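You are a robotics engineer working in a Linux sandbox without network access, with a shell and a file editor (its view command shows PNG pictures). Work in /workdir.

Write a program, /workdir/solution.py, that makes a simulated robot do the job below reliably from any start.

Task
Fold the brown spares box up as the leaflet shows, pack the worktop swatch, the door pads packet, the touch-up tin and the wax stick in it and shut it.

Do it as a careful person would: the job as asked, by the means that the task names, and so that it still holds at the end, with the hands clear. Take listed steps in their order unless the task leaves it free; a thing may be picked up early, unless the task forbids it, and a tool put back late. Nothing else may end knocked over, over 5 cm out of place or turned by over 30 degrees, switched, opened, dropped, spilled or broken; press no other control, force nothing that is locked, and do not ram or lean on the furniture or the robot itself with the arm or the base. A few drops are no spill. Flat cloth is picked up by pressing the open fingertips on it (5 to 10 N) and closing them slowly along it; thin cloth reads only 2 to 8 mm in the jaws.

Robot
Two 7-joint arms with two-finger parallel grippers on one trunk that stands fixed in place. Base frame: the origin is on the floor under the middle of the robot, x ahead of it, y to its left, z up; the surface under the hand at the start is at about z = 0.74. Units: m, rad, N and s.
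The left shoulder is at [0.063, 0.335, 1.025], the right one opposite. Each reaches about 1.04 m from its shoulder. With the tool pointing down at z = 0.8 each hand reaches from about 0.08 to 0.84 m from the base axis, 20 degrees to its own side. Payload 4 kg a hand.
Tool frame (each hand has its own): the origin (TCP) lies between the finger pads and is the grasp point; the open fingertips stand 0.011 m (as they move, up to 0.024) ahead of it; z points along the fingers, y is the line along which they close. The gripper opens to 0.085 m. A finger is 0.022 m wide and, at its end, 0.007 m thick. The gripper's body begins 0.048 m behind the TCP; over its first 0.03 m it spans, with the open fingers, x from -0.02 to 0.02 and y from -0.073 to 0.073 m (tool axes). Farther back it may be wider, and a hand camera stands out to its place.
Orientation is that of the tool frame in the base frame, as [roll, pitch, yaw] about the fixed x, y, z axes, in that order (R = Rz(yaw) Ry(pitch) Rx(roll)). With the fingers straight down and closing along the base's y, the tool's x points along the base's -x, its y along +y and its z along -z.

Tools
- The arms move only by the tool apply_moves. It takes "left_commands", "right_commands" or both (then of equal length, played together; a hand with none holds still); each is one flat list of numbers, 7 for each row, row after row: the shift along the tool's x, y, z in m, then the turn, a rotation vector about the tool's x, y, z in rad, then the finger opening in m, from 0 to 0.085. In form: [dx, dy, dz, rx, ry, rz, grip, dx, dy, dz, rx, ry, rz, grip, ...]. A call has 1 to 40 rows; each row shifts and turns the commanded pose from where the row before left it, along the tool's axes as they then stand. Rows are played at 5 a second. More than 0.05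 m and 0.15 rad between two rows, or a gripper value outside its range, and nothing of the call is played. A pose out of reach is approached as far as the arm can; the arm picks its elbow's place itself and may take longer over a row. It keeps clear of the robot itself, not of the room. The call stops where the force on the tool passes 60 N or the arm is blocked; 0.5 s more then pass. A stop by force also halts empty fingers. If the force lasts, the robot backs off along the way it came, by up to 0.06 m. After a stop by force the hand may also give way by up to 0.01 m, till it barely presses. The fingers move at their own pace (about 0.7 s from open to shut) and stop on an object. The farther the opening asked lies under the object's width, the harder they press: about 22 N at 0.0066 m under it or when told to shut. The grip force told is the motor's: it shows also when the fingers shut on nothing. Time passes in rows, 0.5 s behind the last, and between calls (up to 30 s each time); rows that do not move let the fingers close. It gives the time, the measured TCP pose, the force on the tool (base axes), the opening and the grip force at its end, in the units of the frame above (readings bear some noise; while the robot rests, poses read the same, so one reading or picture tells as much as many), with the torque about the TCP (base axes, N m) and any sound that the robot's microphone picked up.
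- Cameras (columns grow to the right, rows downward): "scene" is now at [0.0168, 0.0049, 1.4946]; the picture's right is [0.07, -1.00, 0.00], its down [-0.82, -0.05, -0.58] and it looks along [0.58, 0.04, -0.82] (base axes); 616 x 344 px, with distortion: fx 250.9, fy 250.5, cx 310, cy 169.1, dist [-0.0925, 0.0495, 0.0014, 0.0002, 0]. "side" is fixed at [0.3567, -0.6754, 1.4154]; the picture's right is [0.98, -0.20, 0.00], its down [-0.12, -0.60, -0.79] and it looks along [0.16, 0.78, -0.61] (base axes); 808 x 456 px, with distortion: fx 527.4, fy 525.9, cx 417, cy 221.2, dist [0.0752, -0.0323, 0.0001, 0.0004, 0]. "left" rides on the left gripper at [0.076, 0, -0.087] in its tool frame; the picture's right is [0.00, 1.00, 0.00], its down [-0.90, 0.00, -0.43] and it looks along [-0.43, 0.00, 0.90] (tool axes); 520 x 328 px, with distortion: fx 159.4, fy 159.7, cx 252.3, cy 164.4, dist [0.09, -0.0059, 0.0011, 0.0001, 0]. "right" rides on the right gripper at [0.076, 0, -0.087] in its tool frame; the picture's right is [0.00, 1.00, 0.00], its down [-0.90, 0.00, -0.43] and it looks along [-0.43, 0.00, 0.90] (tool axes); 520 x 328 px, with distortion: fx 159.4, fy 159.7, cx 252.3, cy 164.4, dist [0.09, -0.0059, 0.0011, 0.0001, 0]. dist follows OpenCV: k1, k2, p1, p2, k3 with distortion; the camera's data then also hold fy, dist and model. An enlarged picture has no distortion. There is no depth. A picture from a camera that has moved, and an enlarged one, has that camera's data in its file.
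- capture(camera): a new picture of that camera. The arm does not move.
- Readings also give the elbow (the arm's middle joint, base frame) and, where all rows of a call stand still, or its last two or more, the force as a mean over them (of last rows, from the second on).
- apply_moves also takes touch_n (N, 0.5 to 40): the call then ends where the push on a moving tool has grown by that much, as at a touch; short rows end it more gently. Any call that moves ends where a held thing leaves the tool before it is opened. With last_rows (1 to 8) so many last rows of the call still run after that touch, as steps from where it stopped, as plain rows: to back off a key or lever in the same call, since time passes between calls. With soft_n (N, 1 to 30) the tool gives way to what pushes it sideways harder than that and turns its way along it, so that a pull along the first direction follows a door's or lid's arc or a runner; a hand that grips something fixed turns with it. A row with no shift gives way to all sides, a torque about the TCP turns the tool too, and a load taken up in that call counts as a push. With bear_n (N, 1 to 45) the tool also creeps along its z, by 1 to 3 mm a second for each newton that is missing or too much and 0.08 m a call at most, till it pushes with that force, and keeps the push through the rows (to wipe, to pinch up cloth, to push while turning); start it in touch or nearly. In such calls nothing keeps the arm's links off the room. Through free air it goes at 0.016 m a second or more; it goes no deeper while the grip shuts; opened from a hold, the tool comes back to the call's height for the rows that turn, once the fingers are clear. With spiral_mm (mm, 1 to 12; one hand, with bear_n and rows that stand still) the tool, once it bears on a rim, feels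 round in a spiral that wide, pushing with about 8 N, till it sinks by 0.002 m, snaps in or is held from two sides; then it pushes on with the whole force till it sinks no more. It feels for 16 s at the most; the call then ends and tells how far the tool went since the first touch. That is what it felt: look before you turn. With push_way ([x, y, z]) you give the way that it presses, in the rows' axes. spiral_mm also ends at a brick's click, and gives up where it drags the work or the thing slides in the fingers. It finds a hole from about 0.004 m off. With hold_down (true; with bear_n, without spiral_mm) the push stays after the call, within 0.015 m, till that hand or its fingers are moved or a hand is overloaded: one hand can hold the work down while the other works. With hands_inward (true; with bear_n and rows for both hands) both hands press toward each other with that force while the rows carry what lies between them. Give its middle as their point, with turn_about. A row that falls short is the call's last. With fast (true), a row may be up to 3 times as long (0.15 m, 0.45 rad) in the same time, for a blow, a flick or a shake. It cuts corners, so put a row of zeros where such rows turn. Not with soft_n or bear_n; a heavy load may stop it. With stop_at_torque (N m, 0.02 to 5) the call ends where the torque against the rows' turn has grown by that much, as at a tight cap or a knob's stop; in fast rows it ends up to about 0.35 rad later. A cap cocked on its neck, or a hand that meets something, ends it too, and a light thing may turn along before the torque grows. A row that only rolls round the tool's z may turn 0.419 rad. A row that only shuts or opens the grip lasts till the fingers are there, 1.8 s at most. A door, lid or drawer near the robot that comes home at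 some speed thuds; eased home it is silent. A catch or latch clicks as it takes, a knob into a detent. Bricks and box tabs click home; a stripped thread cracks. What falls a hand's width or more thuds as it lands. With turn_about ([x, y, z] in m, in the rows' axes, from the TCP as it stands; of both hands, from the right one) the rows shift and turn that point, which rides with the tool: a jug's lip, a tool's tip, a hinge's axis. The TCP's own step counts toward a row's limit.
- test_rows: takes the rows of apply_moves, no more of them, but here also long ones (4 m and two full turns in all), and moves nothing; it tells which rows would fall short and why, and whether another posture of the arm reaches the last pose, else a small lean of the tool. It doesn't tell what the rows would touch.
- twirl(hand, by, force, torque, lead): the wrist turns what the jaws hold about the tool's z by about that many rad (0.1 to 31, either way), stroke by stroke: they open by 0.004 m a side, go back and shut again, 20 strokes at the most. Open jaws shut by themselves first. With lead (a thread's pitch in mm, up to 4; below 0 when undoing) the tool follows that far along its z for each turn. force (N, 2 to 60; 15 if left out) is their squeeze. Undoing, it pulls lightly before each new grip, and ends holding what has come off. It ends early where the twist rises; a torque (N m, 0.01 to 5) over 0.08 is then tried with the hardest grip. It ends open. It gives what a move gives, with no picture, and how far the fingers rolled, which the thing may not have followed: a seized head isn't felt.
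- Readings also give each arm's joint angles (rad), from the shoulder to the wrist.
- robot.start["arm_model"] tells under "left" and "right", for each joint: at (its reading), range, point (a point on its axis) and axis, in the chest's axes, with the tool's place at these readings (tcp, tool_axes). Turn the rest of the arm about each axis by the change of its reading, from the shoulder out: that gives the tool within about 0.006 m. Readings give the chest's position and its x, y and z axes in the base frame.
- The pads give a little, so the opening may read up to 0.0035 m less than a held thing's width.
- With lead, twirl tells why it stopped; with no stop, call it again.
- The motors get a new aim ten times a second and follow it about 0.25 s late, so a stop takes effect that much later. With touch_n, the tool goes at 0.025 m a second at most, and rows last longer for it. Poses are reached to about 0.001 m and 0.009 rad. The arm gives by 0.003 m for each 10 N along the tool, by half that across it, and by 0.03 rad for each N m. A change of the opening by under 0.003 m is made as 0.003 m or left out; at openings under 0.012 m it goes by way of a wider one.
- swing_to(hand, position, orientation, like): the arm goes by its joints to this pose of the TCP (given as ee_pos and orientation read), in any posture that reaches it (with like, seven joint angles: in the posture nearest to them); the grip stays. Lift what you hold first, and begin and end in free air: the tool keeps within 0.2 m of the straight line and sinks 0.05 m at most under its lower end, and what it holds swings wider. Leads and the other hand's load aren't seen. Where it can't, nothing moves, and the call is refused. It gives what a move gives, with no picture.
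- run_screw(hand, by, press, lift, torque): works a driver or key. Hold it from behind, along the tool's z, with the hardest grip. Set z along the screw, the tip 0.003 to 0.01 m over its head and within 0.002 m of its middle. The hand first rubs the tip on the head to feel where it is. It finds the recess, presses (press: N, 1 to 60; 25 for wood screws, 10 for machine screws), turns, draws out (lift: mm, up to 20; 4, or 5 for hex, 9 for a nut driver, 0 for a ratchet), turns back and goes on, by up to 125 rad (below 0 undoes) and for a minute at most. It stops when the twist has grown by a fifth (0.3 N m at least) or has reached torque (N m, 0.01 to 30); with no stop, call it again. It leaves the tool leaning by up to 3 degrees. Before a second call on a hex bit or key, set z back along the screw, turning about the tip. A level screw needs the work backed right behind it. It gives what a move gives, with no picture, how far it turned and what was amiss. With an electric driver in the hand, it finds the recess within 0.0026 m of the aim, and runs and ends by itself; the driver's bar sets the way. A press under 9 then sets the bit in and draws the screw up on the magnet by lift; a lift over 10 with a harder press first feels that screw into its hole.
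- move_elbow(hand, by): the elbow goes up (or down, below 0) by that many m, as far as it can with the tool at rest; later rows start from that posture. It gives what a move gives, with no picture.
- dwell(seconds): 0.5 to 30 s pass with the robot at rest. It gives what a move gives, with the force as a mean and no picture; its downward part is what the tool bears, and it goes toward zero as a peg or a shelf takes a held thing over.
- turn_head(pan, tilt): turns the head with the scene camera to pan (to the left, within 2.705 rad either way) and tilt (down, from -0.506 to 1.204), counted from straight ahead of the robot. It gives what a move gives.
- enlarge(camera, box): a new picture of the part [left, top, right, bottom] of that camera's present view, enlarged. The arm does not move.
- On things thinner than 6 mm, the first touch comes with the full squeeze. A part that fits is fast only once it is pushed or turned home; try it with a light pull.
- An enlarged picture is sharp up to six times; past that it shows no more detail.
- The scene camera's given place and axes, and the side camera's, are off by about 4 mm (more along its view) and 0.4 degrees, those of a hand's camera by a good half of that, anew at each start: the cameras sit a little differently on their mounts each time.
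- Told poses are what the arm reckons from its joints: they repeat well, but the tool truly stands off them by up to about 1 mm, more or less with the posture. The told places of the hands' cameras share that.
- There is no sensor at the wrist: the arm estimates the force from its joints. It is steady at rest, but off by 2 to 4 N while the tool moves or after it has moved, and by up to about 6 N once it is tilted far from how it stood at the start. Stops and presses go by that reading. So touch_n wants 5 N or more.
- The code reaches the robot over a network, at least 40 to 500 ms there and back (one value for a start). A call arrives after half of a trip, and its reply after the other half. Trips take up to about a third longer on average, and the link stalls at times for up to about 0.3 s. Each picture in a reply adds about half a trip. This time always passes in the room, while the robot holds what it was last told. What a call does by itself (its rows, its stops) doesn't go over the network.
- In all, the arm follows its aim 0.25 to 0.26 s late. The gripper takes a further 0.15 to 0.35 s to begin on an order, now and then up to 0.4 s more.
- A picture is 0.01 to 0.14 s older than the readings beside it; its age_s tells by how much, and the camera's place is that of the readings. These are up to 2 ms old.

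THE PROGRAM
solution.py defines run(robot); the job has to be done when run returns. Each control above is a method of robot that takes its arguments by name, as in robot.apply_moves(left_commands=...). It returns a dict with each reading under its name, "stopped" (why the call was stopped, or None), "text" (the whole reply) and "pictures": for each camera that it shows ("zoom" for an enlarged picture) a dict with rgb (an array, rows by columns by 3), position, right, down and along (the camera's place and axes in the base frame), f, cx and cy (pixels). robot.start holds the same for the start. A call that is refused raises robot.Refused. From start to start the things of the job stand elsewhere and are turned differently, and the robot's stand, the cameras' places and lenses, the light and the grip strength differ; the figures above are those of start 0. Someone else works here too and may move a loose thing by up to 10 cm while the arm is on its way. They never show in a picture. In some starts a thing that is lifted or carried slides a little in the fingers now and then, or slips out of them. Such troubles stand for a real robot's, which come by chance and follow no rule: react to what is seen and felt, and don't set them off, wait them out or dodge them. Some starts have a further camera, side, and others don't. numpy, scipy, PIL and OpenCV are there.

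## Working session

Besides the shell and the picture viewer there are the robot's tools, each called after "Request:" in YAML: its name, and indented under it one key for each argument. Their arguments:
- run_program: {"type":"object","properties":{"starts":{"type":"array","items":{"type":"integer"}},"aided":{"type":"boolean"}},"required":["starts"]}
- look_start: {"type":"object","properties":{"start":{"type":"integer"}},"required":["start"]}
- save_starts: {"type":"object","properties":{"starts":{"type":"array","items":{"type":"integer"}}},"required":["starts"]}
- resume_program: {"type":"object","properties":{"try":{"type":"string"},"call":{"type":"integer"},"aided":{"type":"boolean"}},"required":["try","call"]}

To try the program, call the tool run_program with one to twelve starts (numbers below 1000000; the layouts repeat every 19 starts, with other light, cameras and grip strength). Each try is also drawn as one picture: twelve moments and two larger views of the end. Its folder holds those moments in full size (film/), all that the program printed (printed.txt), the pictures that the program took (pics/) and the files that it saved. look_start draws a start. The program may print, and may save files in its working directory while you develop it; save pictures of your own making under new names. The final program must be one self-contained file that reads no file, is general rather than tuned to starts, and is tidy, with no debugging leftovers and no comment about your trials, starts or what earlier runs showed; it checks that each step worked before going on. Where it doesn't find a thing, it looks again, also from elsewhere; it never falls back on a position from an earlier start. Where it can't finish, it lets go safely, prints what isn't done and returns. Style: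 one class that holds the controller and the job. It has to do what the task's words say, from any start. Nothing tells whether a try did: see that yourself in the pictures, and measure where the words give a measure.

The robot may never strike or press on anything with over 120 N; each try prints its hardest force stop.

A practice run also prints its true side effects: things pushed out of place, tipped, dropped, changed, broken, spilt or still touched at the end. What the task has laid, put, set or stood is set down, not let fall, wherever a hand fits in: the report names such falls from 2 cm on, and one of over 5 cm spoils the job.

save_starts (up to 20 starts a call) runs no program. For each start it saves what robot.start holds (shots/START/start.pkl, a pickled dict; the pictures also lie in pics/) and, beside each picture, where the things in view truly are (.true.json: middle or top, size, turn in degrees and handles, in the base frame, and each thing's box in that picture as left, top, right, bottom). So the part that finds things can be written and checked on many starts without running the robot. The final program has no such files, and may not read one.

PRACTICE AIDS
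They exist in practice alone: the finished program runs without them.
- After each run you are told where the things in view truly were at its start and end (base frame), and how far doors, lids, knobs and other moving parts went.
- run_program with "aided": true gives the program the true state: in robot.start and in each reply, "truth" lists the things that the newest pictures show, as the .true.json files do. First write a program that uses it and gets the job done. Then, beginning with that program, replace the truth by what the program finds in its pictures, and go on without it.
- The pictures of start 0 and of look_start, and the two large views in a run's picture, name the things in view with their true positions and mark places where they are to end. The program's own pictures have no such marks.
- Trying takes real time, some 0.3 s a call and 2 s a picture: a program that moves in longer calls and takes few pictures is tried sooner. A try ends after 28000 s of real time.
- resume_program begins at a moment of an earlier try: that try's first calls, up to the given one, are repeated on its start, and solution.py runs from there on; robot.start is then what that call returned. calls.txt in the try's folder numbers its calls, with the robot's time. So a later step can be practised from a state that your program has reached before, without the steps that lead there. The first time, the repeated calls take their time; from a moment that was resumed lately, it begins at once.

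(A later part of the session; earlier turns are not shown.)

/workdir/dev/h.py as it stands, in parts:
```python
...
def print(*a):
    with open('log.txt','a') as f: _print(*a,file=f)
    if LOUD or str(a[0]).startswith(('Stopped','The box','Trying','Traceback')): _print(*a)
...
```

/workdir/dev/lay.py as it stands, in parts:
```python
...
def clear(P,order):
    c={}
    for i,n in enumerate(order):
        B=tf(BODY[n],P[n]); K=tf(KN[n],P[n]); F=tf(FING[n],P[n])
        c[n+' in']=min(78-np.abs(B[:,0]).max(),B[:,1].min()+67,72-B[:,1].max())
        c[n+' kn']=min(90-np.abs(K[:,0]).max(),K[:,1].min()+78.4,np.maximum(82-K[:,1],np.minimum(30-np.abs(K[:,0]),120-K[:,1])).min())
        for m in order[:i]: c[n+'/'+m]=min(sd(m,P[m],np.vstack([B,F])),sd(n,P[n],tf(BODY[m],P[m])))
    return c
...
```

```bash
cd /workdir; cat src/e_fold* src/f_job*
```

```text
    # ---------------------------------------------------------------- folding

    def slide_box(self):
        """Draws the blank to its station under two pressing hands; it lags, so they go a little past."""
        goal, spots, ways = self.station + 0.15 * (self.station - self.box), {}, {}
        for hand, y in ((FRONT, -10), (LID, 235)):
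            short = self.station[0] - OVER_EDGE + 50 - to_world(self.box, (0, y, 0))[0]
            spots[hand] = spot = np.array([np.clip(short, 0, 60), y, CARD])
            way = to_world(goal, spot) - to_world(self.box, spot)
            drag = 5 * way[:2] / max(3, np.linalg.norm(way))
            ways[hand] = [tip(to_world(frame, spot), (frame[2], 0, 0), 50, (*drag * (index > 0), -12))
                          for index, frame in enumerate(np.linspace(self.box, goal, 5))]
        self.go({hand: [tip(spot + (0, 0, z), (0, 0, 0), 50) for z in (100, 8)] for hand, spot in spots.items()})
        self.settle(*HANDS)
        self.go(ways, 8, WORLD)
        self.box = self.station

    def hold(self, hand, x, y, brace=(0, 0), lean=20):
        """Presses the shut fingers on the flat card, braced against the other hand's push."""
        turn, z = (90 * hand, 0, hand * lean), CARD + FINGER_HALF * sin(lean)
        self.go({hand: [tip((x, y, 110), turn), tip((x, y, z + 5), turn)]})
        self.settle(hand)
        self.go({hand: [tip((x, y, z), turn, 0, push) for push in (None, (0, 0, -12), (*brace, -28))]}, 5)
        self.go({hand: [tip((x, y, z), turn, 0, (*brace, -28 - 0.8 * (HOLD + self.push(hand)[2])))]}, 5)

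    def feel_edge(self, hand, pressing, way):
        """Pushes on a panel's edge and takes the box to stand where that edge is felt."""
        for _ in range(3):
            self.go({hand: [pressing]}, 2.5)
            shift = np.clip((self.tcp(hand) - pressing.tcp)[:2] @ way + PAD_GIVE, -5, 5)
            if abs(shift) < 1.5:
                break
            self.box = np.array([*to_world(self.box, (*shift * way, 0))[:2], self.box[2]])

    def break_crease(self, hand, finger, way, length, lap):
        """Pushes on a flat panel's edge and takes it up far enough that it stays clear of the table."""
        def on_edge(angle, push, lift=6):
            force = push * heading(-angle) + lift * heading(90 - angle)
            return finger(edge + length * (cos(angle) - 1), length * sin(angle) - lap, *force)

        edge = length + FINGER_HALF
        self.go({hand: [finger(edge + 14, 110), finger(edge + 14, 8)]})
        self.settle(hand)
        self.go({hand: [finger(edge + 10, 1 - lap), finger(edge, 1 - lap), finger(edge, 1 - lap, 3),
                        on_edge(0, 5, -5)]}, 2.5)
        self.feel_edge(hand, on_edge(0, 12, -4), way)
        self.go({hand: [on_edge(0, BITE, -4)] * 2}, 2.5)
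        self.go({hand: [on_edge(angle, BITE, min(6, angle / 2)) for angle in range(4, 33, 4)]}, 5)
        if self.push(hand)[:2] @ way > -7:
            raise Setback("the fingers slipped off the card's edge")
        self.go({hand: [on_edge(26, 18, 3), on_edge(20, 12, 1), on_edge(15, 0, 0), finger(edge + 12, 10)]}, 3)

    def bend(self, hand, now, crease, way, length, over):
        """Bends a panel about its crease to this angle, with the narrow face of the shut fingers."""
        way = np.array(way)
        azimuth = 90 * hand if way[1] else -180 * hand if way[0] > 0 else 0

        def finger(out, z, push=0, lift=0, lean=0):
            return tip((*crease + way * out, z), (azimuth, *way * lean), 0, (*-push * way, lift))

        def follow(angle, force=4):
            if angle <= 85:
                return finger(length * cos(angle) + 1.5 * sin(angle) + FINGER_HALF,
                              max(0, 1.5 + length * sin(angle) - 1.5 * cos(angle) - 9), min(12, force / sin(angle)))
            lean = np.clip((angle - 90) * 0.45, 0, 20)
            out, z = ((length - 9 - np.clip((angle - 90) / 9, 0, 5)) * heading(angle)
                      + (1.5 + FINGER_HALF * abs(sin(angle + lean))) * heading(angle - 90))
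            force *= 1 + np.clip((angle - 130) / 30, 0, 1)
            return finger(out, z + 1.5, force * sin(angle), force * cos(angle), lean)

        flat = now < 20
        if flat:
            self.break_crease(hand, finger, way, length, 5 if way[0] < 0 else 0)
        if way[0]:
            crease = np.add(crease, (0, 60 * hand))
        self.go({hand: [finger(length + 23, z) for z in ((6,) if flat else (110, 6))]}, 15)
        self.go({hand: [follow(9, 0)]}, 5)
        if flat:
            self.feel_edge(hand, follow(9), way)
        self.go({hand: list(map(follow, np.linspace(10, over, int(over / 5))))}, 5)
        return finger, follow

    def overbend(self, hand, name, crease, way, length, over):
        """Bends a panel past its place, so that it springs back to it, and lets it go slowly."""
        finger, follow = self.bend(hand, self.folds.get(name, 0), crease, way, length, over)
        self.hear(self.robot.dwell(seconds=3))
        clear = 70 if over < 100 else 45
        self.go({hand: [follow(angle, 0) for angle in np.arange(over, min(70, over - 55), -10)]
                 + [finger(clear, 45), finger(clear, 100)]}, 10)

    def fold_side(self, side):
        self.hold(LID, -20 * side, 28, (11 * side, 0))
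        self.overbend(FRONT, f"{SIDES[side]} side", (91.6 * side, 0), (side, 0), 55, 152)

    def fold_ear(self, side, end):
        """The hand at that end sweeps the ear in, while the other grips its side upright."""
        def on_side(inward, y, up):
            return side * (91.6 + up * cos(84) - inward * sin(84)), y, 1.5 + up * sin(84) + inward * cos(84)

        def sweep(angle, up=27):
            point = on_side(42 * sin(angle) - 14.5 * cos(angle), end * (83.3 + 42 * cos(angle) + 14.5 * sin(angle)), up)
            return tip(point, (90 * end, 6 * side, 10 * end))

        def steady(y, up, grip):
            return tip(on_side(0, -end * y, up), (-90 * end, 6 * side, -15 * end), grip)

        self.go({-end: [steady(62, 100, 45)], end: [sweep(-35, 100)]})
        self.go({-end: [steady(50, 28, 45)], end: [sweep(-35)]}, 25)
        self.go({-end: [steady(50, 28, 0)] * 4})
        self.go({end: list(map(sweep, np.linspace(-20, 158, 17)))}, 10)
        self.go({end: [*map(sweep, range(143, 50, -15)), sweep(55, 85)]}, 15)
        self.go({-end: [Pose(grip=40)] * 3 + [steady(62, 85, 45)]}, 20)

    def fold_front(self):
        """Stands the inner wall up, rolls the front wall up behind it and turns it down inside."""
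        def narrow(front, inner, azimuth=-90):
            y, z = wall_point(front, inner, 44)
            return tip((0, y - FINGER_HALF, z), (azimuth, 0, 0), 0, (0, 4 * sin(front + inner), 4 * cos(front + inner)))

        def inner_finger(point, grip, lean, offset=0, force=None):
            return tip((0, *point), (0, 0, -lean), grip, force, -grip / 2 - offset)

        def straddle(inner, out, lean, gap):
            point = wall_point(90, inner, out) - (0, 3)
            return inner_finger(point, (point[0] + 88.1 + gap) / cos(lean), lean)

        def outer_finger(front, grip):
            top = (-86.6, 1.5) + 55 * heading(180 - front) + 1.5 * heading(270 - front)
            return tip((0, top[0], max(2, top[1] - 11)), (0, 0, -30), grip, (0, 3, 0), grip / 2)

        raised, bent = self.folds.get("front", 0), self.folds.get("top", 0) + self.folds.get("inner", 0)
        turning_in = [straddle(*place) for place in (
            (88, 39, 4, 12), (94, 40, 12, 7), (102, 41, 18, 2), (112, 42, 18, 0), (120, 42, 16, 0), (128, 42, 13, 0),
            (135, 42, 10, 0), (143, 43, 8, 0), (150, 44, 5, 0), (158, 46, 2, 0))] + [tip((0, -77, 7), (0, 0, 0), 24)]
        self.hold(LID, 0, 40, (0, -11), 15)
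        if raised > 25 and bent > 72:
            behind = outer_finger(raised - 14, 85)
            self.go({FRONT: [behind._replace(tcp=behind.tcp + (0, 0, 90)), behind]}, 20)
            self.go({FRONT: [outer_finger(front, 85) for front in np.linspace(raised - 10, 90, 12)]
                     + [outer_finger(90, grip) for grip in range(81, 55, -4)]}, 5)
            del turning_in[:2]
        else:
            if raised > 25:
                behind = narrow(raised - 10, bent - 15)
                self.go({FRONT: [behind._replace(tcp=behind.tcp + (0, 0, 90)), behind]}, 20)
            else:
                self.bend(FRONT, bent, (0, -146), (0, -1), 55.2, 80)
            self.go({FRONT: [narrow(front, 80) for front in np.arange(max(5, raised - 15), 90, 5)]
                     + [narrow(88, 82)]}, 5)
            self.go({FRONT: [narrow(88, 82, 0)]}, 5)
            self.go({FRONT: [inner_finger(wall_point(90, 84, 43), grip, -6, 6.5, (0, 0, -4))
                             for grip in range(0, 61, 4)]}, 5)
        for pose in turning_in:  # one at a time, so that the jaws keep up with the arm
            self.go({FRONT: [pose]}, 5)
        self.latch()

    def latch(self):
        """With the wall between its fingers, the hand presses the wall's top down till the tabs meet the
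        floor, eases off to pinch them over their slots, and presses again till they click."""
        def over_wall(y, z, grip):
            return tip((55, y, z), (0, -46, 0), grip)

        self.go({FRONT: [over_wall(-80, 23, 24)]}, 8)
        self.go({FRONT: [over_wall(-83.3, 20, 24)] + [over_wall(-83.3, 20, 13)] * 4}, 4)
        for force, grip in ((44, 13), (27, 13), (27, 0), (45, 0)) * 3:
            self.bear_down(FRONT, force, grip)
            if self.clicks > 1:
                break
        self.bear_down(FRONT, 40, 14, 10)
        self.latched = self.clicks > 1
        if self.latched:
            self.folds.update({f"{name} {panel}": 89.5 for name in SIDES.values() for panel in ("side", "front ear")})
        self.go({FRONT: [Pose(grip=60)] * 4 + [over_wall(-83.3, z, 60) for z in (22, 75)]}, 10)

    def seat_tabs(self):
        """The tabs click before they are fully down: the fingertips press the wall's top level."""
        def on_top(z, force=0):
            return tip((0, -80, z), (0, 0, 0), 0, (0, 0, -force))

        self.go({FRONT: [on_top(110), on_top(64)]})
        self.settle(FRONT)
        self.go({FRONT: [on_top(58), on_top(58, 28)]}, 5)
        self.bear_down(FRONT, 40, 0)
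        self.seated = self.push(FRONT)[2] < -30 and abs(self.tcp(FRONT)[2] - on_top(57).tcp[2]) < 4
        self.go({FRONT: [on_top(60), on_top(80)]}, 8)

    def fold_wing(self, side):
        self.hold(FRONT, 0, 182, (11 * side, 0))
        self.overbend(LID, f"{SIDES[side]} wing", (87 * side, 210), (side, 0), 47.5, 163)

    def fold_flap(self):
        """The flap is left half bent: tucked in, it then presses on the front wall and keeps the lid shut."""
        self.hold(FRONT, 0, 182, (0, 11))
        self.overbend(LID, "flap", (0, 304.7), (0, 1), 47.3, 88)

    def raise_back(self):
        """Swings the back wall and the lid up together by the flap, pulling them straight."""
        def by_flap(angle, grip=0, pull=0):
            lean = 30 - 0.8 * angle
            point = (86.6, 1.5) + 218.1 * heading(angle) + 14 * heading(90 - lean)
            return tip((0, *point), (0, 0, lean), grip, (0, *pull * (heading(angle) + 0.4 * heading(angle + 90))))

        self.hold(FRONT, 0, -10, lean=25)
        self.go({LID: [tip((0, 350, 90), (0, 0, 25), 40), tip((0, 345, 70), (0, 0, 30), 40), by_flap(0, 40)]}, 25)
        self.settle(LID)
        self.go({LID: [by_flap(0)] * 5})
        self.go({LID: [by_flap(angle, 0, 3) for angle in (3, 7, 12, 18, 24, 30, 38, 45, 52, 60, 68, 75)]}, 12)
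        self.hear(self.robot.dwell(seconds=3))
        self.go({LID: list(map(by_flap, np.linspace(75, 32, 6)))}, 15)
        loose = by_flap(32, 45)
        self.go({LID: [loose] * 4 + [loose._replace(tcp=loose.tcp + (0, 5, 70))]}, 15)

    def shut(self):
        """Swings the lid over, tucks the flap in behind the front wall and presses the lid home."""
        def corner(point, hand, lean, force=None):
            """Puts the leaning fingertips' corner that is nearest the box's middle at this (y, z)."""
            y, z = np.add(point, FINGER_HALF * np.array([hand * cos(lean), -sin(lean)]))
            return tip((0, y, z), (90 * hand, 0, hand * lean), 0, None if force is None else (0, *force))

        def under(out, angle, lean):
            return corner((86.6, 1.5) + out * heading(angle), LID, lean, heading(angle + 90))

        def on_lid(lid, out):
            return (86.6, 56.6) + out * heading(90 + lid) + 1.5 * heading(lid)

        def clamp(lid, down=25, ahead=3):
            return tip((0, *on_lid(lid, 6)), (90, 0, 90 - lid), 0, (0, -ahead, -down))

        def on_flap(lid, flap, force):
            point = (86.6, 56.6) + 163 * heading(90 + lid) + 27 * heading(90 + lid + flap) + 1.5 * heading(lid + flap)
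            return corner(point, FRONT, 35, -force * heading(lid + flap))

        def on_wall(y, z, force=0):
            return tip((0, y + FINGER_HALF * cos(35), z + FINGER_HALF * sin(35)), (-90, 0, -35), 0, (0, 0, -force))

        def on_top(z, force=0):
            return tip((0, -50, z), (-90, 0, 0), 0, (0, 0, -force))

        back = min(40, self.folds["back"])
        self.go({FRONT: [on_wall(-160, 104), on_wall(-100, 66), on_wall(-83.3, 64)]})
        self.settle(FRONT)
        self.go({FRONT: [on_wall(-83.3, 58.3), on_wall(-83.3, 58.3, 22)]}, 5)
        self.go({LID: [under(285, back + 15, 35), under(270, back + 7, 40),
                       under(250, back - 6, 45), under(190, back - 4, 52)]}, 20)
        self.go({LID: [under(*place) for place in ((175, 38, 55), (160, 45, 55), (150, 55, 55), (115, 62, 55),
                                                   (95, 70, 50), (85, 80, 45), (80, 90, 40))]}, 10)
        self.go({LID: [corner(on_lid(lid, 25 - lid / 7), LID, 41 - lid / 9, -(5 + lid / 13) * heading(lid))
                       for lid in range(5, 56, 10)] + [clamp(55, 12, 4), clamp(55)]}, 4)
        self.go({FRONT: [on_wall(-83.3, 59), on_wall(-95, 66), on_wall(-160, 104)]}, 10)
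        self.go({LID: list(map(clamp, (58, 61, 64, 66)))})
        self.go({FRONT: [on_wall(-150, 129), on_flap(62, 45, 0)]}, 15)
        self.settle(FRONT)
        self.go({FRONT: [on_flap(*place) for place in ((66, 58, 1), (67, 70, 3), (68, 84, 5), (69, 98, 6),
                                                       (72, 100, 6), (76, 99, 6), (79, 96, 6))]}, 3)
        self.go({LID: list(map(clamp, (69, 72, 75, 79)))})
        self.go({FRONT: [on_wall(-129, 79), tip((0, -110, 130), (-90, 0, -10))]}, 8)
        self.go({FRONT: [on_top(110), on_top(85), on_top(58.1, 3)]}, 5)
        self.go({FRONT: [on_top(58.1, 15)], LID: [clamp(88, 20)]}, 4)
        self.go({LID: [clamp(88, 0, 0), tip((0, 100, 90), (90, 0, 10))]}, 10)
        self.go({FRONT: [on_top(58.1), on_top(65), on_top(90)]}, 6)

    # ---------------------------------------------------------------- the job

    def get_ready(self):
        """Finds the blank and the table's edge, and mirrors the world if the lid lies to the right."""
        for hand in sorted(HANDS, key=lambda hand: -hand * self.aim[hand].tcp[1]):
            self.swing(hand, np.array([400.0, hand * 500, 235]))
        self.set_up_cameras()
        x, y, yaw = search_box(self.survey(), {}, np.array([560.0, 0]), (200, 300), range(0, 360, 5), 8)
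        if cos(yaw) < 0:
            self.flip, y, yaw = -1, -y, 180 - yaw
            self.read_aims()
        self.box = np.array([x, y, wrap(yaw)])
        self.station = np.array([self.table_edge() + OVER_EDGE, -60, 0])

    def off_station(self):
        """How far the blank's ends lie from where they should, in multiples of what does no harm."""
        ends = [(0, -100, 0), (0, 230, 0)]
        return (abs(to_world(self.box, ends) - to_world(self.station, ends))[:, :2] / (10, 25)).max()

    def bring_box(self, clear):
        """Slides the blank to its station; the way is cleared first if so asked or if it is long."""
        for attempt in range(TRIES + 2):
            if (clear and not attempt) or self.off_station() > 4:
                self.clear_the_way()
                self.locate_box()
            if self.off_station() < 1:
                return
            self.slide_box()
            self.locate_box()
        raise Setback("the blank would not slide into place")

    def lay_out(self):
        self.bring_box(clear=True)
        self.calibrate()

    def steps(self):
        """The job in the leaflet's order."""
        def fold(what, act, meant, short, also=lambda: True):
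            crease = next(iter(meant))
            return Step(what, act, lambda: self.folds[crease] > meant[crease] - short and also(), meant, True)

        yield Step("lay the blank out", self.lay_out, lambda: self.errors["scene"].any())
        for side, name in SIDES.items():
            meant = {f"{name} side": 85, f"{name} back ear": -18, f"{name} front ear": -18}
            yield fold(f"fold the {name} side up", partial(self.fold_side, side), meant, 12)
        for (side, name), (end, end_name) in product(SIDES.items(), ENDS.items()):
            ear = f"{name} {end_name} ear"
            yield fold(f"fold the {ear} in", partial(self.fold_ear, side, end), {ear: 82, f"{name} side": 84}, 17)
        yield fold("lock the front wall", self.fold_front, {"front": 90, "top": 88, "inner": 92}, 8,
                   lambda: self.latched)
        yield Step("press the tabs home", self.seat_tabs, lambda: self.seated)
        for side, name in SIDES.items():
            yield fold(f"fold the {name} wing", partial(self.fold_wing, side), {f"{name} wing": 96}, 11)
        yield fold("fold the flap", self.fold_flap, {"flap": 52}, 15)
        yield fold("raise the back wall", self.raise_back, {"back": 28, "lid": 0}, 10)
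        for name in ITEMS:
            yield Step(f"pack the {name}", partial(self.pack, name), lambda name=name: name in self.packed)
        yield Step("shut the lid", self.shut, lambda: self.folds["back"] + self.folds["lid"] > 173,
                   {"back": 90, "lid": 90, "flap": 88})

    def see_through(self, step):
        """Acts and looks, again if need be, till the step is seen to be done."""
        for attempt in range(TRIES):
            try:
                if step.at_station:
                    self.bring_box(clear=attempt > 0)
                step.act()
            except (Setback, self.robot.Refused) as setback:
                print(f"Trying to {step.what}: {setback}.")
                self.let_go()
            self.locate_box(step.meant)
            if step.done():
                return
        raise Setback(f"{TRIES} tries to {step.what} failed")

    def let_go(self):
        """Puts back what a hand carries, frees what it pinches and lifts both hands."""
        with suppress(Setback):
            if self.holding():
                hand, trail = self.load.hand, self.load.trail
                z = trail[0].tcp[2]
                self.go({hand: [pose._replace(tcp=(*pose.tcp[:2], z + OVER_WALL))
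                                for pose in (self.aim[hand], *trail[::-1])]}, 30, WORLD)
                self.set_down(z, OVER_WALL)
        if self.load:
            name, hand = self.load[:2]
            self.items[name], self.load = self.items[name]._replace(frame=self.tcp(hand, WORLD) * (1, 1, 0)), None
        with suppress(Setback):
            self.go({hand: [Pose(grip=min(85, self.opening(hand) + 25) * (self.opening(hand) > 1))] * 3
                     for hand in HANDS})
            self.rise(HANDS, 150)

    def run(self):
        steps = list(self.steps())
        try:
            self.get_ready()
            while steps:
                self.see_through(steps[0])
                del steps[0]
        except (Setback, self.robot.Refused) as setback:
            self.let_go()
            print(f"Stopped: {setback}. Not done: {', '.join(step.what for step in steps)}.")
        else:
            print("The box is folded, packed and shut.")


def run(robot):
    BoxPacker(robot).run()
```

```bash
cd /workdir; ls runs | tail -12; for s in 2006 2007 2008 2009; do echo == $s; ls runs/084_start$s; cat runs/084_start$s/printed.txt | tail -8; done; cat dev/mk.sh; cat dev/x13.py
```

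```text
081_start1916
082_start2000
082_start2001
082_start2002
082_start2003
082_start2004
082_start2005
083_start1916
084_start2006
084_start2007
084_start2008
084_start2009
== 2006
calls.txt
film
film.png
pics
printed.txt
solution.py
The box is folded, packed and shut.
== 2007
calls.txt
film
film.png
pics
printed.txt
solution.py
Trying to pack the door pads packet: the grasp missed the door pads packet.
The box is folded, packed and shut.
== 2008
calls.txt
film
film.png
pics
printed.txt
solution.py
Trying to lock the front wall: a pose was out of reach.
The box is folded, packed and shut.
== 2009
calls.txt
film
film.png
pics
printed.txt
solution.py
The box is folded, packed and shut.
#!/bin/bash
cd /workdir; cat src/[a-z]_*.py > solution.py
if [ -n "$1" ]; then cat dev/h.py dev/$1.py >> solution.py; fi
python -m py_compile solution.py
LOUD=1
def job(s):
    def pk(t):
        s.robot.fresh={}; s.shoot(HEAD,block((*to_world(s.box,(0,-60,0))[:2],0),(100,70),70)); f=s.tfolds()
        print(t,s.tcp(FRONT).round(),s.push(FRONT).round(),[f.get(k) for k in('front','top','inner')])
    def on(x,z,force=0,y=-80):
        return tip((x,y,z),(0,0,0),0,(0,0,-force))
    pk('start')
    for x,y,t in ((0,-80,1),(0,-79,20),(-50,-79,3),(50,-79,3)):
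        s.go({FRONT:[on(x,110,0,y),on(x,64,0,y)]}); s.settle(FRONT)
        s.go({FRONT:[on(x,58,0,y),on(x,58,30,y)]},5); s.bear_down(FRONT,45,0); s.hear(s.robot.dwell(seconds=t)); pk('press')
        s.go({FRONT:[on(x,60,0,y),on(x,110,0,y)]},8); pk('  free')
def run(robot): guarded(resumed(robot),job)
```

```bash
cd /workdir; grep -n "bear_n" runs/084_start2009/calls.txt | cut -c1-200; ls runs/084_start2009/pics | sed -n 1,400p | tr '\n' ' ' | cut -c1-3000; sed -n 218,230p runs/084_start2008/calls.txt | cut -c1-220
```

```text
000_left.json 000_left.png 000_right.json 000_right.png 000_scene.json 000_scene.png 000_side.json 000_side.png 006_scene.json 006_scene.png 007_left.json 007_left.png 008_right.json 008_right.png 012_zoom.json 012_zoom.png 013_zoom.json 013_zoom.png 014_zoom.json 014_zoom.png 015_zoom.json 015_zoom.png 020_zoom.json 020_zoom.png 021_zoom.json 021_zoom.png 026_zoom.json 026_zoom.png 042_zoom.json 042_zoom.png 043_zoom.json 043_zoom.png 048_zoom.json 048_zoom.png 049_zoom.json 049_zoom.png 050_zoom.json 050_zoom.png 059_zoom.json 059_zoom.png 060_zoom.json 060_zoom.png 061_zoom.json 061_zoom.png 066_zoom.json 066_zoom.png 067_zoom.json 067_zoom.png 068_zoom.json 068_zoom.png 073_zoom.json 073_zoom.png 074_zoom.json 074_zoom.png 075_zoom.json 075_zoom.png 079_zoom.json 079_zoom.png 080_zoom.json 080_zoom.png 081_zoom.json 081_zoom.png 110_zoom.json 110_zoom.png 111_zoom.json 111_zoom.png 112_zoom.json 112_zoom.png 139_zoom.json 139_zoom.png 140_zoom.json 140_zoom.png 141_zoom.json 141_zoom.png 153_zoom.json 153_zoom.png 154_zoom.json 154_zoom.png 155_zoom.json 155_zoom.png 167_zoom.json 167_zoom.png 168_zoom.json 168_zoom.png 169_zoom.json 169_zoom.png 180_zoom.json 180_zoom.png 181_zoom.json 181_zoom.png 182_zoom.json 182_zoom.png 194_zoom.json 194_zoom.png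 195_zoom.json 195_zoom.png 196_zoom.json 196_zoom.png 250_zoom.json 250_zoom.png 251_zoom.json 251_zoom.png 252_zoom.json 252_zoom.png 262_zoom.json 262_zoom.png 263_zoom.json 263_zoom.png 264_zoom.json 264_zoom.png 272_zoom.json 272_zoom.png 273_zoom.json 273_zoom.png 274_zoom.json 274_zoom.png 298_zoom.json 298_zoom.png 299_zoom.json 299_zoom.png 300_zoom.json 300_zoom.png 324_zoom.json 324_zoom.png 325_zoom.json 325_zoom.png 326_zoom.json 326_zoom.png 348_zoom.json 348_zoom.png 349_zoom.json 349_zoom.png 350_zoom.json 350_zoom.png 367_zoom.json 367_zoom.png 368_zoom.json 368_zoom.png 369_zoom.json 369_zoom.png 373_zoom.json 373_zoom.png 374_zoom.json 374_zoom.png 378_zoom.json 378_zoom.png 389_zoom.json 389_zoom.png 394_zoom.json 394_zoom.png 398_zoom.json 398_zoom.png 399_zoom.json 399_zoom.png 400_zoom.json 400_zoom.png 404_zoom.json 404_zoom.png 405_zoom.json 405_zoom.png 409_zoom.json 409_zoom.png 418_zoom.json 418_zoom.png 423_zoom.json 423_zoom.png 427_zoom.json 427_zoom.png 428_zoom.json 428_zoom.png 429_zoom.json 429_zoom.png 433_zoom.json 433_zoom.png 434_zoom.json 434_zoom.png 438_zoom.json 438_zoom.png 447_zoom.json 447_zoom.png 452_zoom.json 452_zoom.png 456_zoom.json 456_zoom.png 457_zoom.json 457_zoom.png 458_zoom.json 458_zoom.png 462_zoom.json 462_zoom.png 463_zoom.json 463_zoom.png 467_zoom.json 467_zoom.png 481_zoom.json 481_zoom.png 482_zoom.json 482_zoom.png 486_zoom.json 486_zoom.png 494_zoom.json 494_zoom.png 500_zoom.json 500_zoom.png 504_zoom.json 504_zoom.png 505_zoom.json 505_zoom.png 506_zoom.json 506_zoom.png 528_zoom.json 528_zoom.png 529_zoom.json 529_zoom.png 530_zoom.json 530_zoom.png 
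218 476.4 s apply_moves
219 479.1 s apply_moves
220 482.0 s apply_moves
221 485.0 s apply_moves
222 487.9 s apply_moves
223 489.9 s apply_moves
224 491.1 s apply_moves
225 493.1 s apply_moves
226 494.7 s apply_moves
227 495.9 s apply_moves
228 499.9 s apply_moves
229 500.4 s enlarge
230 501.1 s enlarge
```

View /workdir/runs/084_start2009/film.png

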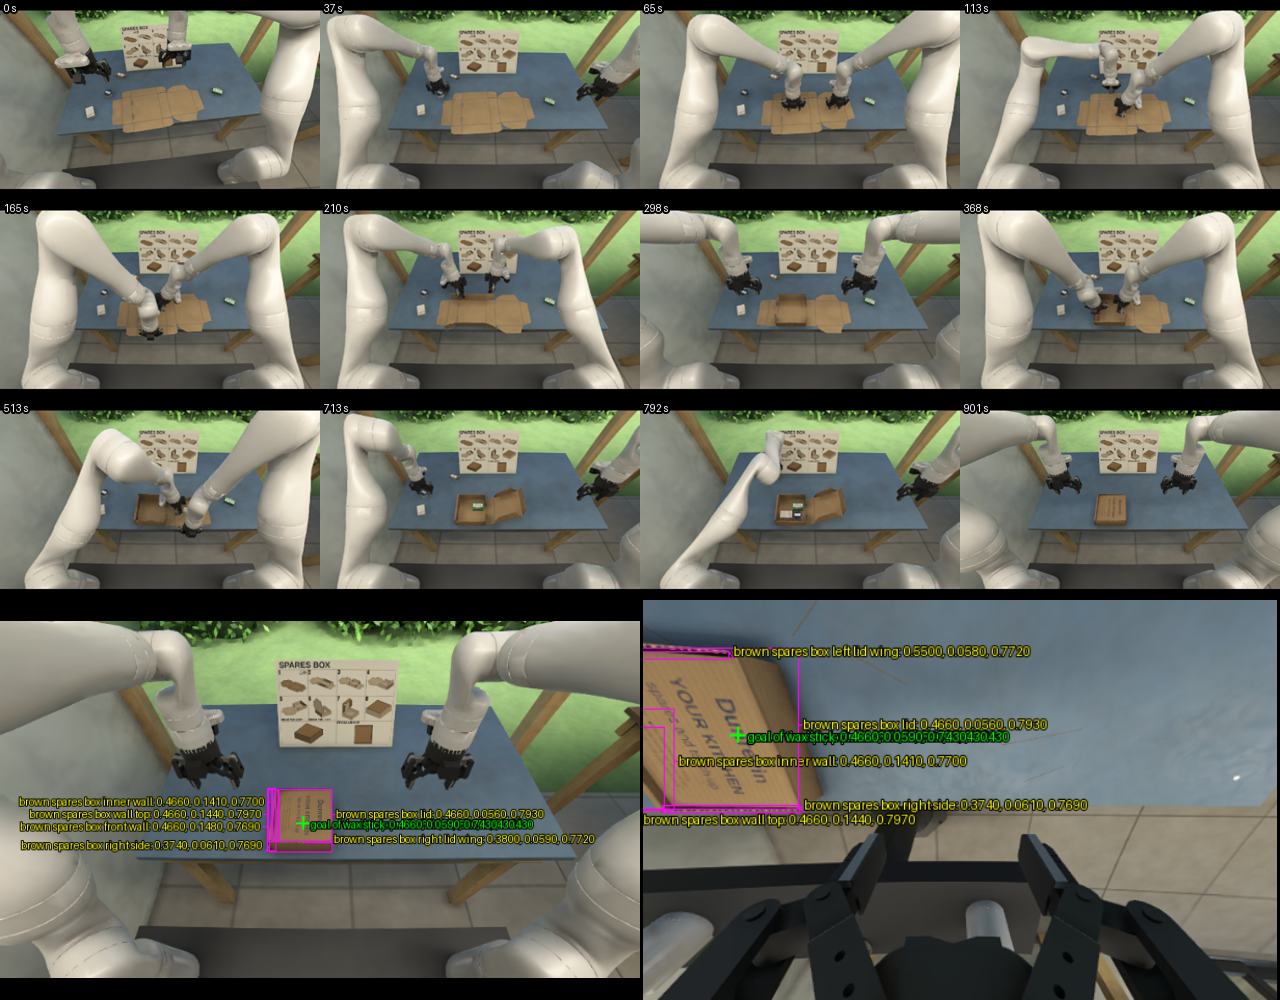

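```bash
cd /workdir; ls dev; grep -ln -i "layout\|permutations\|clearance" dev/*.py
```

```text
angles.pkl
e1.py
e10.py
e11.py
e12.py
e13.py
e14.py
e15.py
e16.py
e17.py
e18.py
e2.py
e3.py
e4.py
e5.py
e6.py
e7.py
e8.py
e9.py
fitk.py
full.py
h.py
l.sh
lay.py
lay2.py
ld.py
lib.py
mk.sh
mont.py
p.sh
plan.png
plan.py
rs.sh
rv.py
s.sh
solution_082.py
solution_084.py
src_072
src_078
src_081
src_082
st.py
st_ok044.py
st_old.py
stat.py
t1.py
t10.py
t11.py
t2.py
t3.py
t4.py
t5.py
t6.py
t7.py
t8.py
t9.py
util.py
v.png
v387.png
v393.png
v409.png
vv.py
x1.py
x10.py
x11.py
x12.py
x13.py
x2.py
x3.py
x4.py
x5.py
x6.py
x7.py
x8.py
x9.py
```

```bash
cd /workdir; cat dev/lay.py; echo ------; cat dev/lay2.py
```

```text
import numpy as np, itertools
from scipy.optimize import differential_evolution
I={'swatch':(70,45),'packet':(65,45),'tin':(50,50),'wax':(75,20)}
def rectpts(hx,y0,y1,n=5):
    xs=np.linspace(-hx,hx,n); ys=np.linspace(y0,y1,n)
    return np.array([(x,y) for x in xs for y in (y0,y1)]+[(x,y) for y in ys for x in (-hx,hx)])
def tf(P,p):
    c,s=np.cos(np.radians(p[2])),np.sin(np.radians(p[2])); return P@np.array([[c,s],[-s,c]])+p[:2]
def sd(n,p,P):
    c,s=np.cos(np.radians(p[2])),np.sin(np.radians(p[2])); Q=(P-p[:2])@np.array([[c,-s],[s,c]])
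    if n=='tin': return (np.hypot(*Q.T)-25).min()
    d=np.abs(Q)-np.array(I[n])/2
    return (np.hypot(*np.maximum(d,0).T)+np.minimum(d.max(1),0)).min()
BODY={n:(np.array([(25*np.cos(a),25*np.sin(a)) for a in np.linspace(0,6.283,25)]) if n=='tin' else rectpts(l/2,-w/2,w/2,7)) for n,(l,w) in I.items()}
FING={n:np.vstack([rectpts(11,-w/2-9.5,w/2+9.5,3),rectpts(7.5,-w/2-15.5,w/2+15.5,3)]) for n,(l,w) in I.items()}
KN={n:rectpts(14,-w/2-34,w/2+34,3) for n,(l,w) in I.items()}
def clear(P,order):
    c={}
    for i,n in enumerate(order):
        B=tf(BODY[n],P[n]); K=tf(KN[n],P[n]); F=tf(FING[n],P[n])
        c[n+' in']=min(78-np.abs(B[:,0]).max(),B[:,1].min()+67,72-B[:,1].max())
        c[n+' kn']=min(90-np.abs(K[:,0]).max(),K[:,1].min()+78.4,np.maximum(82-K[:,1],np.minimum(30-np.abs(K[:,0]),120-K[:,1])).min())
        for m in order[:i]: c[n+'/'+m]=min(sd(m,P[m],np.vstack([B,F])),sd(n,P[n],tf(BODY[m],P[m])))
    return c
if __name__=='__main__':
    rng=np.random.default_rng(0); res=[]
    from scipy.optimize import minimize
    import time; t0=time.time()
    while time.time()-t0<300:
        order=list(rng.permutation(list(I))); az=rng.choice([0,90],4)
        mk=lambda x:{n:np.array([x[2*i],x[2*i+1],az[i]]) for i,n in enumerate(order)}
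        x0=np.r_[np.array([(-35,-35),(35,-35),(35,35),(-35,35)])[rng.permutation(4)].ravel()+rng.normal(0,15,8),-10]
        r=minimize(lambda x:-x[8],x0,method='SLSQP',constraints={'type':'ineq','fun':lambda x:np.array(list(clear(mk(x),order).values()))-x[8]},options={'maxiter':40})
        res.append((min(clear(mk(r.x),order).values()),{n:p.round(0).tolist() for n,p in mk(r.x).items()}))
    res.sort(key=lambda r:-r[0])
    for r in res[:8]: print('%.1f'%r[0],{str(k):v for k,v in r[1].items()})
    print(len(res))
------
import sys; sys.path.insert(0,'dev')
from lay import *
from scipy.optimize import minimize
import time
rng=np.random.default_rng(1); res=[]; t0=time.time()
def cl(P,order):
    c=clear(P,order); return {k:(v+3 if k.endswith(' in') else v) for k,v in c.items()}
while time.time()-t0<200:
    order=[str(n) for n in rng.permutation(list(I))]; az=rng.choice([0,90],4)
    mk=lambda x:{n:np.array([x[2*i],x[2*i+1],az[i]+(x[9] if n=='tin' else 0)]) for i,n in enumerate(order)}
    x0=np.r_[np.array([(-35,-35),(35,-35),(35,35),(-35,35)])[rng.permutation(4)].ravel()+rng.normal(0,15,8),-10,rng.normal(0,20)]
    r=minimize(lambda x:-x[8],x0,method='SLSQP',constraints={'type':'ineq','fun':lambda x:np.array(list(cl(mk(x),order).values()))-x[8]},options={'maxiter':40})
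    c=cl(mk(r.x),order); res.append((min(c.values()),{n:p.round(0).tolist() for n,p in mk(r.x).items()},{k:round(v) for k,v in c.items() if v<9}))
res.sort(key=lambda r:-r[0])
for r in res[:6]: print('%.1f'%r[0],r[1],r[2])
```

```bash
cd /workdir; nproc; sed -e "s/order=\[str(n) for n in rng.permutation(list(I))\]/order=['swatch','packet','tin','wax']/" -e 's/<200/<150/' -e 's/res\[:6\]/res[:14]/' dev/lay2.py > dev/lay3.py; python dev/lay3.py; python - <<'E'
import sys; sys.path.insert(0,'dev')
from lay import *
P={'packet':np.array([28,35,90]),'tin':np.array([-34,38,-26]),'swatch':np.array([-28,-29,90]),'wax':np.array([38,-29,0])}
for order in (['packet','tin','swatch','wax'],['swatch','packet','tin','wax']):
    print(order,{k:round(v,1) for k,v in clear(P,order).items()})
E
```

```text
2
5.7 {'swatch': [28.0, -29.0, 90.0], 'packet': [-28.0, 35.0, 90.0], 'tin': [33.0, 44.0, 42.0], 'wax': [-38.0, -29.0, 0.0]} {'swatch in': 6, 'swatch kn': 6, 'packet in': 7, 'packet kn': 6, 'tin in': 6, 'tin kn': 7, 'tin/swatch': 6, 'tin/packet': 6, 'wax in': 6, 'wax kn': 6, 'wax/swatch': 6, 'wax/packet': 6}
5.7 {'swatch': [28.0, -29.0, 90.0], 'packet': [-28.0, 35.0, 90.0], 'tin': [34.0, 44.0, 43.0], 'wax': [-38.0, -29.0, 0.0]} {'swatch in': 6, 'swatch kn': 6, 'packet in': 8, 'packet kn': 6, 'tin in': 6, 'tin kn': 6, 'tin/swatch': 6, 'tin/packet': 6, 'wax in': 6, 'wax kn': 6, 'wax/swatch': 6, 'wax/packet': 6}
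5.7 {'swatch': [28.0, -29.0, 90.0], 'packet': [-26.0, 35.0, 90.0], 'tin': [35.0, 44.0, 42.0], 'wax': [-38.0, -28.0, 0.0]} {'swatch in': 6, 'swatch kn': 6, 'packet in': 7, 'packet kn': 8, 'packet/swatch': 9, 'tin in': 6, 'tin kn': 6, 'tin/swatch': 6, 'tin/packet': 6, 'wax in': 6, 'wax kn': 6, 'wax/swatch': 6, 'wax/packet': 6}
5.7 {'swatch': [-28.0, -29.0, 90.0], 'packet': [28.0, 35.0, 90.0], 'tin': [-34.0, 44.0, 138.0], 'wax': [38.0, -29.0, 0.0]} {'swatch in': 6, 'swatch kn': 6, 'packet in': 8, 'packet kn': 6, 'tin in': 6, 'tin kn': 6, 'tin/swatch': 6, 'tin/packet': 7, 'wax in': 6, 'wax kn': 6, 'wax/swatch': 6, 'wax/packet': 6}
5.2 {'swatch': [-41.0, -17.0, 0.0], 'packet': [28.0, 34.0, 90.0], 'tin': [-33.0, 45.0, -45.0], 'wax': [38.0, -29.0, 0.0]} {'swatch in': 5, 'swatch kn': 5, 'packet in': 9, 'packet kn': 5, 'tin in': 5, 'tin kn': 5, 'tin/swatch': 5, 'tin/packet': 5, 'wax in': 5, 'wax kn': 5, 'wax/swatch': 7, 'wax/packet': 5}
5.2 {'swatch': [-40.0, -17.0, 0.0], 'packet': [28.0, 34.0, 90.0], 'tin': [-33.0, 45.0, -45.0], 'wax': [38.0, -29.0, 0.0]} {'swatch in': 6, 'swatch kn': 5, 'packet in': 9, 'packet kn': 5, 'tin in': 5, 'tin kn': 5, 'tin/swatch': 5, 'tin/packet': 5, 'wax in': 5, 'wax kn': 5, 'wax/swatch': 5, 'wax/packet': 5}
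5.2 {'swatch': [-41.0, -17.0, 0.0], 'packet': [28.0, 34.0, 90.0], 'tin': [-33.0, 45.0, -45.0], 'wax': [37.0, -29.0, 0.0]} {'swatch in': 5, 'swatch kn': 5, 'packet in': 9, 'packet kn': 5, 'tin in': 5, 'tin kn': 5, 'tin/swatch': 5, 'tin/packet': 5, 'wax in': 6, 'wax kn': 5, 'wax/swatch': 5, 'wax/packet': 5}
5.2 {'swatch': [39.0, -17.0, 0.0], 'packet': [-28.0, 34.0, 90.0], 'tin': [33.0, 45.0, 45.0], 'wax': [-38.0, -29.0, 0.0]} {'swatch in': 7, 'swatch kn': 5, 'packet in': 9, 'packet kn': 5, 'tin in': 5, 'tin kn': 5, 'tin/swatch': 5, 'tin/packet': 5, 'wax in': 5, 'wax kn': 5, 'wax/swatch': 5, 'wax/packet': 5}
5.2 {'swatch': [41.0, -17.0, 0.0], 'packet': [-28.0, 34.0, 90.0], 'tin': [33.0, 45.0, 45.0], 'wax': [-38.0, -29.0, 0.0]} {'swatch in': 5, 'swatch kn': 5, 'packet in': 9, 'packet kn': 5, 'tin in': 5, 'tin kn': 5, 'tin/swatch': 5, 'tin/packet': 5, 'wax in': 5, 'wax kn': 5, 'wax/swatch': 6, 'wax/packet': 5}
5.2 {'swatch': [-41.0, -17.0, 0.0], 'packet': [28.0, 37.0, 90.0], 'tin': [-33.0, 45.0, 135.0], 'wax': [37.0, -29.0, 0.0]} {'swatch in': 5, 'swatch kn': 5, 'packet in': 5, 'packet kn': 5, 'tin in': 5, 'tin kn': 5, 'tin/swatch': 5, 'tin/packet': 5, 'wax in': 7, 'wax kn': 5, 'wax/swatch': 5, 'wax/packet': 9}
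4.6 {'swatch': [29.0, 35.0, 90.0], 'packet': [-29.0, -32.0, 90.0], 'tin': [-23.0, 45.0, -20.0], 'wax': [39.0, -30.0, 0.0]} {'swatch in': 5, 'swatch kn': 5, 'packet in': 5, 'packet kn': 5, 'tin in': 5, 'tin/swatch': 5, 'tin/packet': 5, 'wax in': 5, 'wax kn': 5, 'wax/swatch': 5, 'wax/packet': 8}
4.6 {'swatch': [28.0, 35.0, 90.0], 'packet': [-44.0, -17.0, 0.0], 'tin': [-35.0, 45.0, 138.0], 'wax': [31.0, -30.0, 0.0]} {'swatch in': 5, 'swatch kn': 5, 'packet in': 5, 'packet kn': 5, 'tin in': 5, 'tin kn': 5, 'tin/swatch': 8, 'tin/packet': 5, 'wax kn': 5, 'wax/swatch': 5, 'wax/packet': 5}
4.6 {'swatch': [29.0, 35.0, 90.0], 'packet': [-36.0, -17.0, 0.0], 'tin': [-30.0, 45.0, 139.0], 'wax': [39.0, -30.0, 0.0]} {'swatch in': 5, 'swatch kn': 5, 'packet kn': 5, 'tin in': 5, 'tin/swatch': 5, 'tin/packet': 5, 'wax in': 5, 'wax kn': 5, 'wax/swatch': 5, 'wax/packet': 5}
4.6 {'swatch': [-29.0, 35.0, 90.0], 'packet': [29.0, -33.0, 90.0], 'tin': [32.0, 36.0, 45.0], 'wax': [-36.0, -30.0, 0.0]} {'swatch in': 5, 'swatch kn': 5, 'packet in': 5, 'packet kn': 5, 'tin kn': 6, 'tin/swatch': 5, 'tin/packet': 5, 'wax in': 7, 'wax kn': 5, 'wax/swatch': 5, 'wax/packet': 5}
['packet', 'tin', 'swatch', 'wax'] {'packet in': np.float64(4.5), 'packet kn': np.float64(5.5), 'tin in': np.float64(9.1), 'tin kn': np.float64(9.3), 'tin/packet': np.float64(14.5), 'swatch in': np.float64(3.0), 'swatch kn': np.float64(5.5), 'swatch/packet': np.float64(11.0), 'swatch/tin': np.float64(7.0), 'wax in': np.float64(2.5), 'wax kn': np.float64(5.4), 'wax/packet': np.float64(6.0), 'wax/tin': np.float64(41.6), 'wax/swatch': np.float64(6.0)}
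['swatch', 'packet', 'tin', 'wax'] {'swatch in': np.float64(3.0), 'swatch kn': np.float64(5.5), 'packet in': np.float64(4.5), 'packet kn': np.float64(5.5), 'packet/swatch': np.float64(11.0), 'tin in': np.float64(9.1), 'tin kn': np.float64(9.3), 'tin/swatch': np.float64(-5.5), 'tin/packet': np.float64(14.5), 'wax in': np.float64(2.5), 'wax kn': np.float64(5.4), 'wax/swatch': np.float64(6.0), 'wax/packet': np.float64(6.0), 'wax/tin': np.float64(41.6)}
```

```bash
cd /workdir; python - <<'E'
import sys; sys.path.insert(0,'dev')
from lay import *
res=[]
for x in range(-46,-28):
  for y in range(38,45):
    for a in range(-66,-24,2):
      P={'packet':np.array([28,35,90]),'tin':np.array([x,y,a]),'swatch':np.array([-28,-29,90]),'wax':np.array([38,-29,0])}
      c=clear(P,['swatch','packet','tin'])
      res.append((round(min(c[k] for k in('tin kn','tin/swatch','tin/packet')),1),x,y,a,{k:round(float(v),1) for k,v in c.items() if 'tin' in k}))
for y in range(38,45): print(max([r for r in res if r[2]==y],key=lambda r:r[0]))
E
```

```text
(np.float64(2.5), -44, 38, -32, {'tin in': 9.0, 'tin kn': 2.9, 'tin/swatch': 2.5, 'tin/packet': 21.7})
(np.float64(2.7), -33, 39, -50, {'tin in': 8.1, 'tin kn': 2.8, 'tin/swatch': 3.0, 'tin/packet': 2.7})
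(np.float64(2.8), -34, 40, -48, {'tin in': 7.0, 'tin kn': 2.8, 'tin/swatch': 3.3, 'tin/packet': 4.4})
(np.float64(3.4), -33, 41, -48, {'tin in': 6.0, 'tin kn': 3.8, 'tin/swatch': 3.8, 'tin/packet': 3.4})
(np.float64(4.1), -33, 42, -46, {'tin in': 5.0, 'tin kn': 4.8, 'tin/swatch': 4.1, 'tin/packet': 4.2})
(np.float64(4.5), -34, 43, -44, {'tin in': 4.0, 'tin kn': 4.9, 'tin/swatch': 4.5, 'tin/packet': 6.0})
(np.float64(5.0), -35, 44, -42, {'tin in': 3.0, 'tin kn': 5.1, 'tin/swatch': 5.0, 'tin/packet': 8.0})
```

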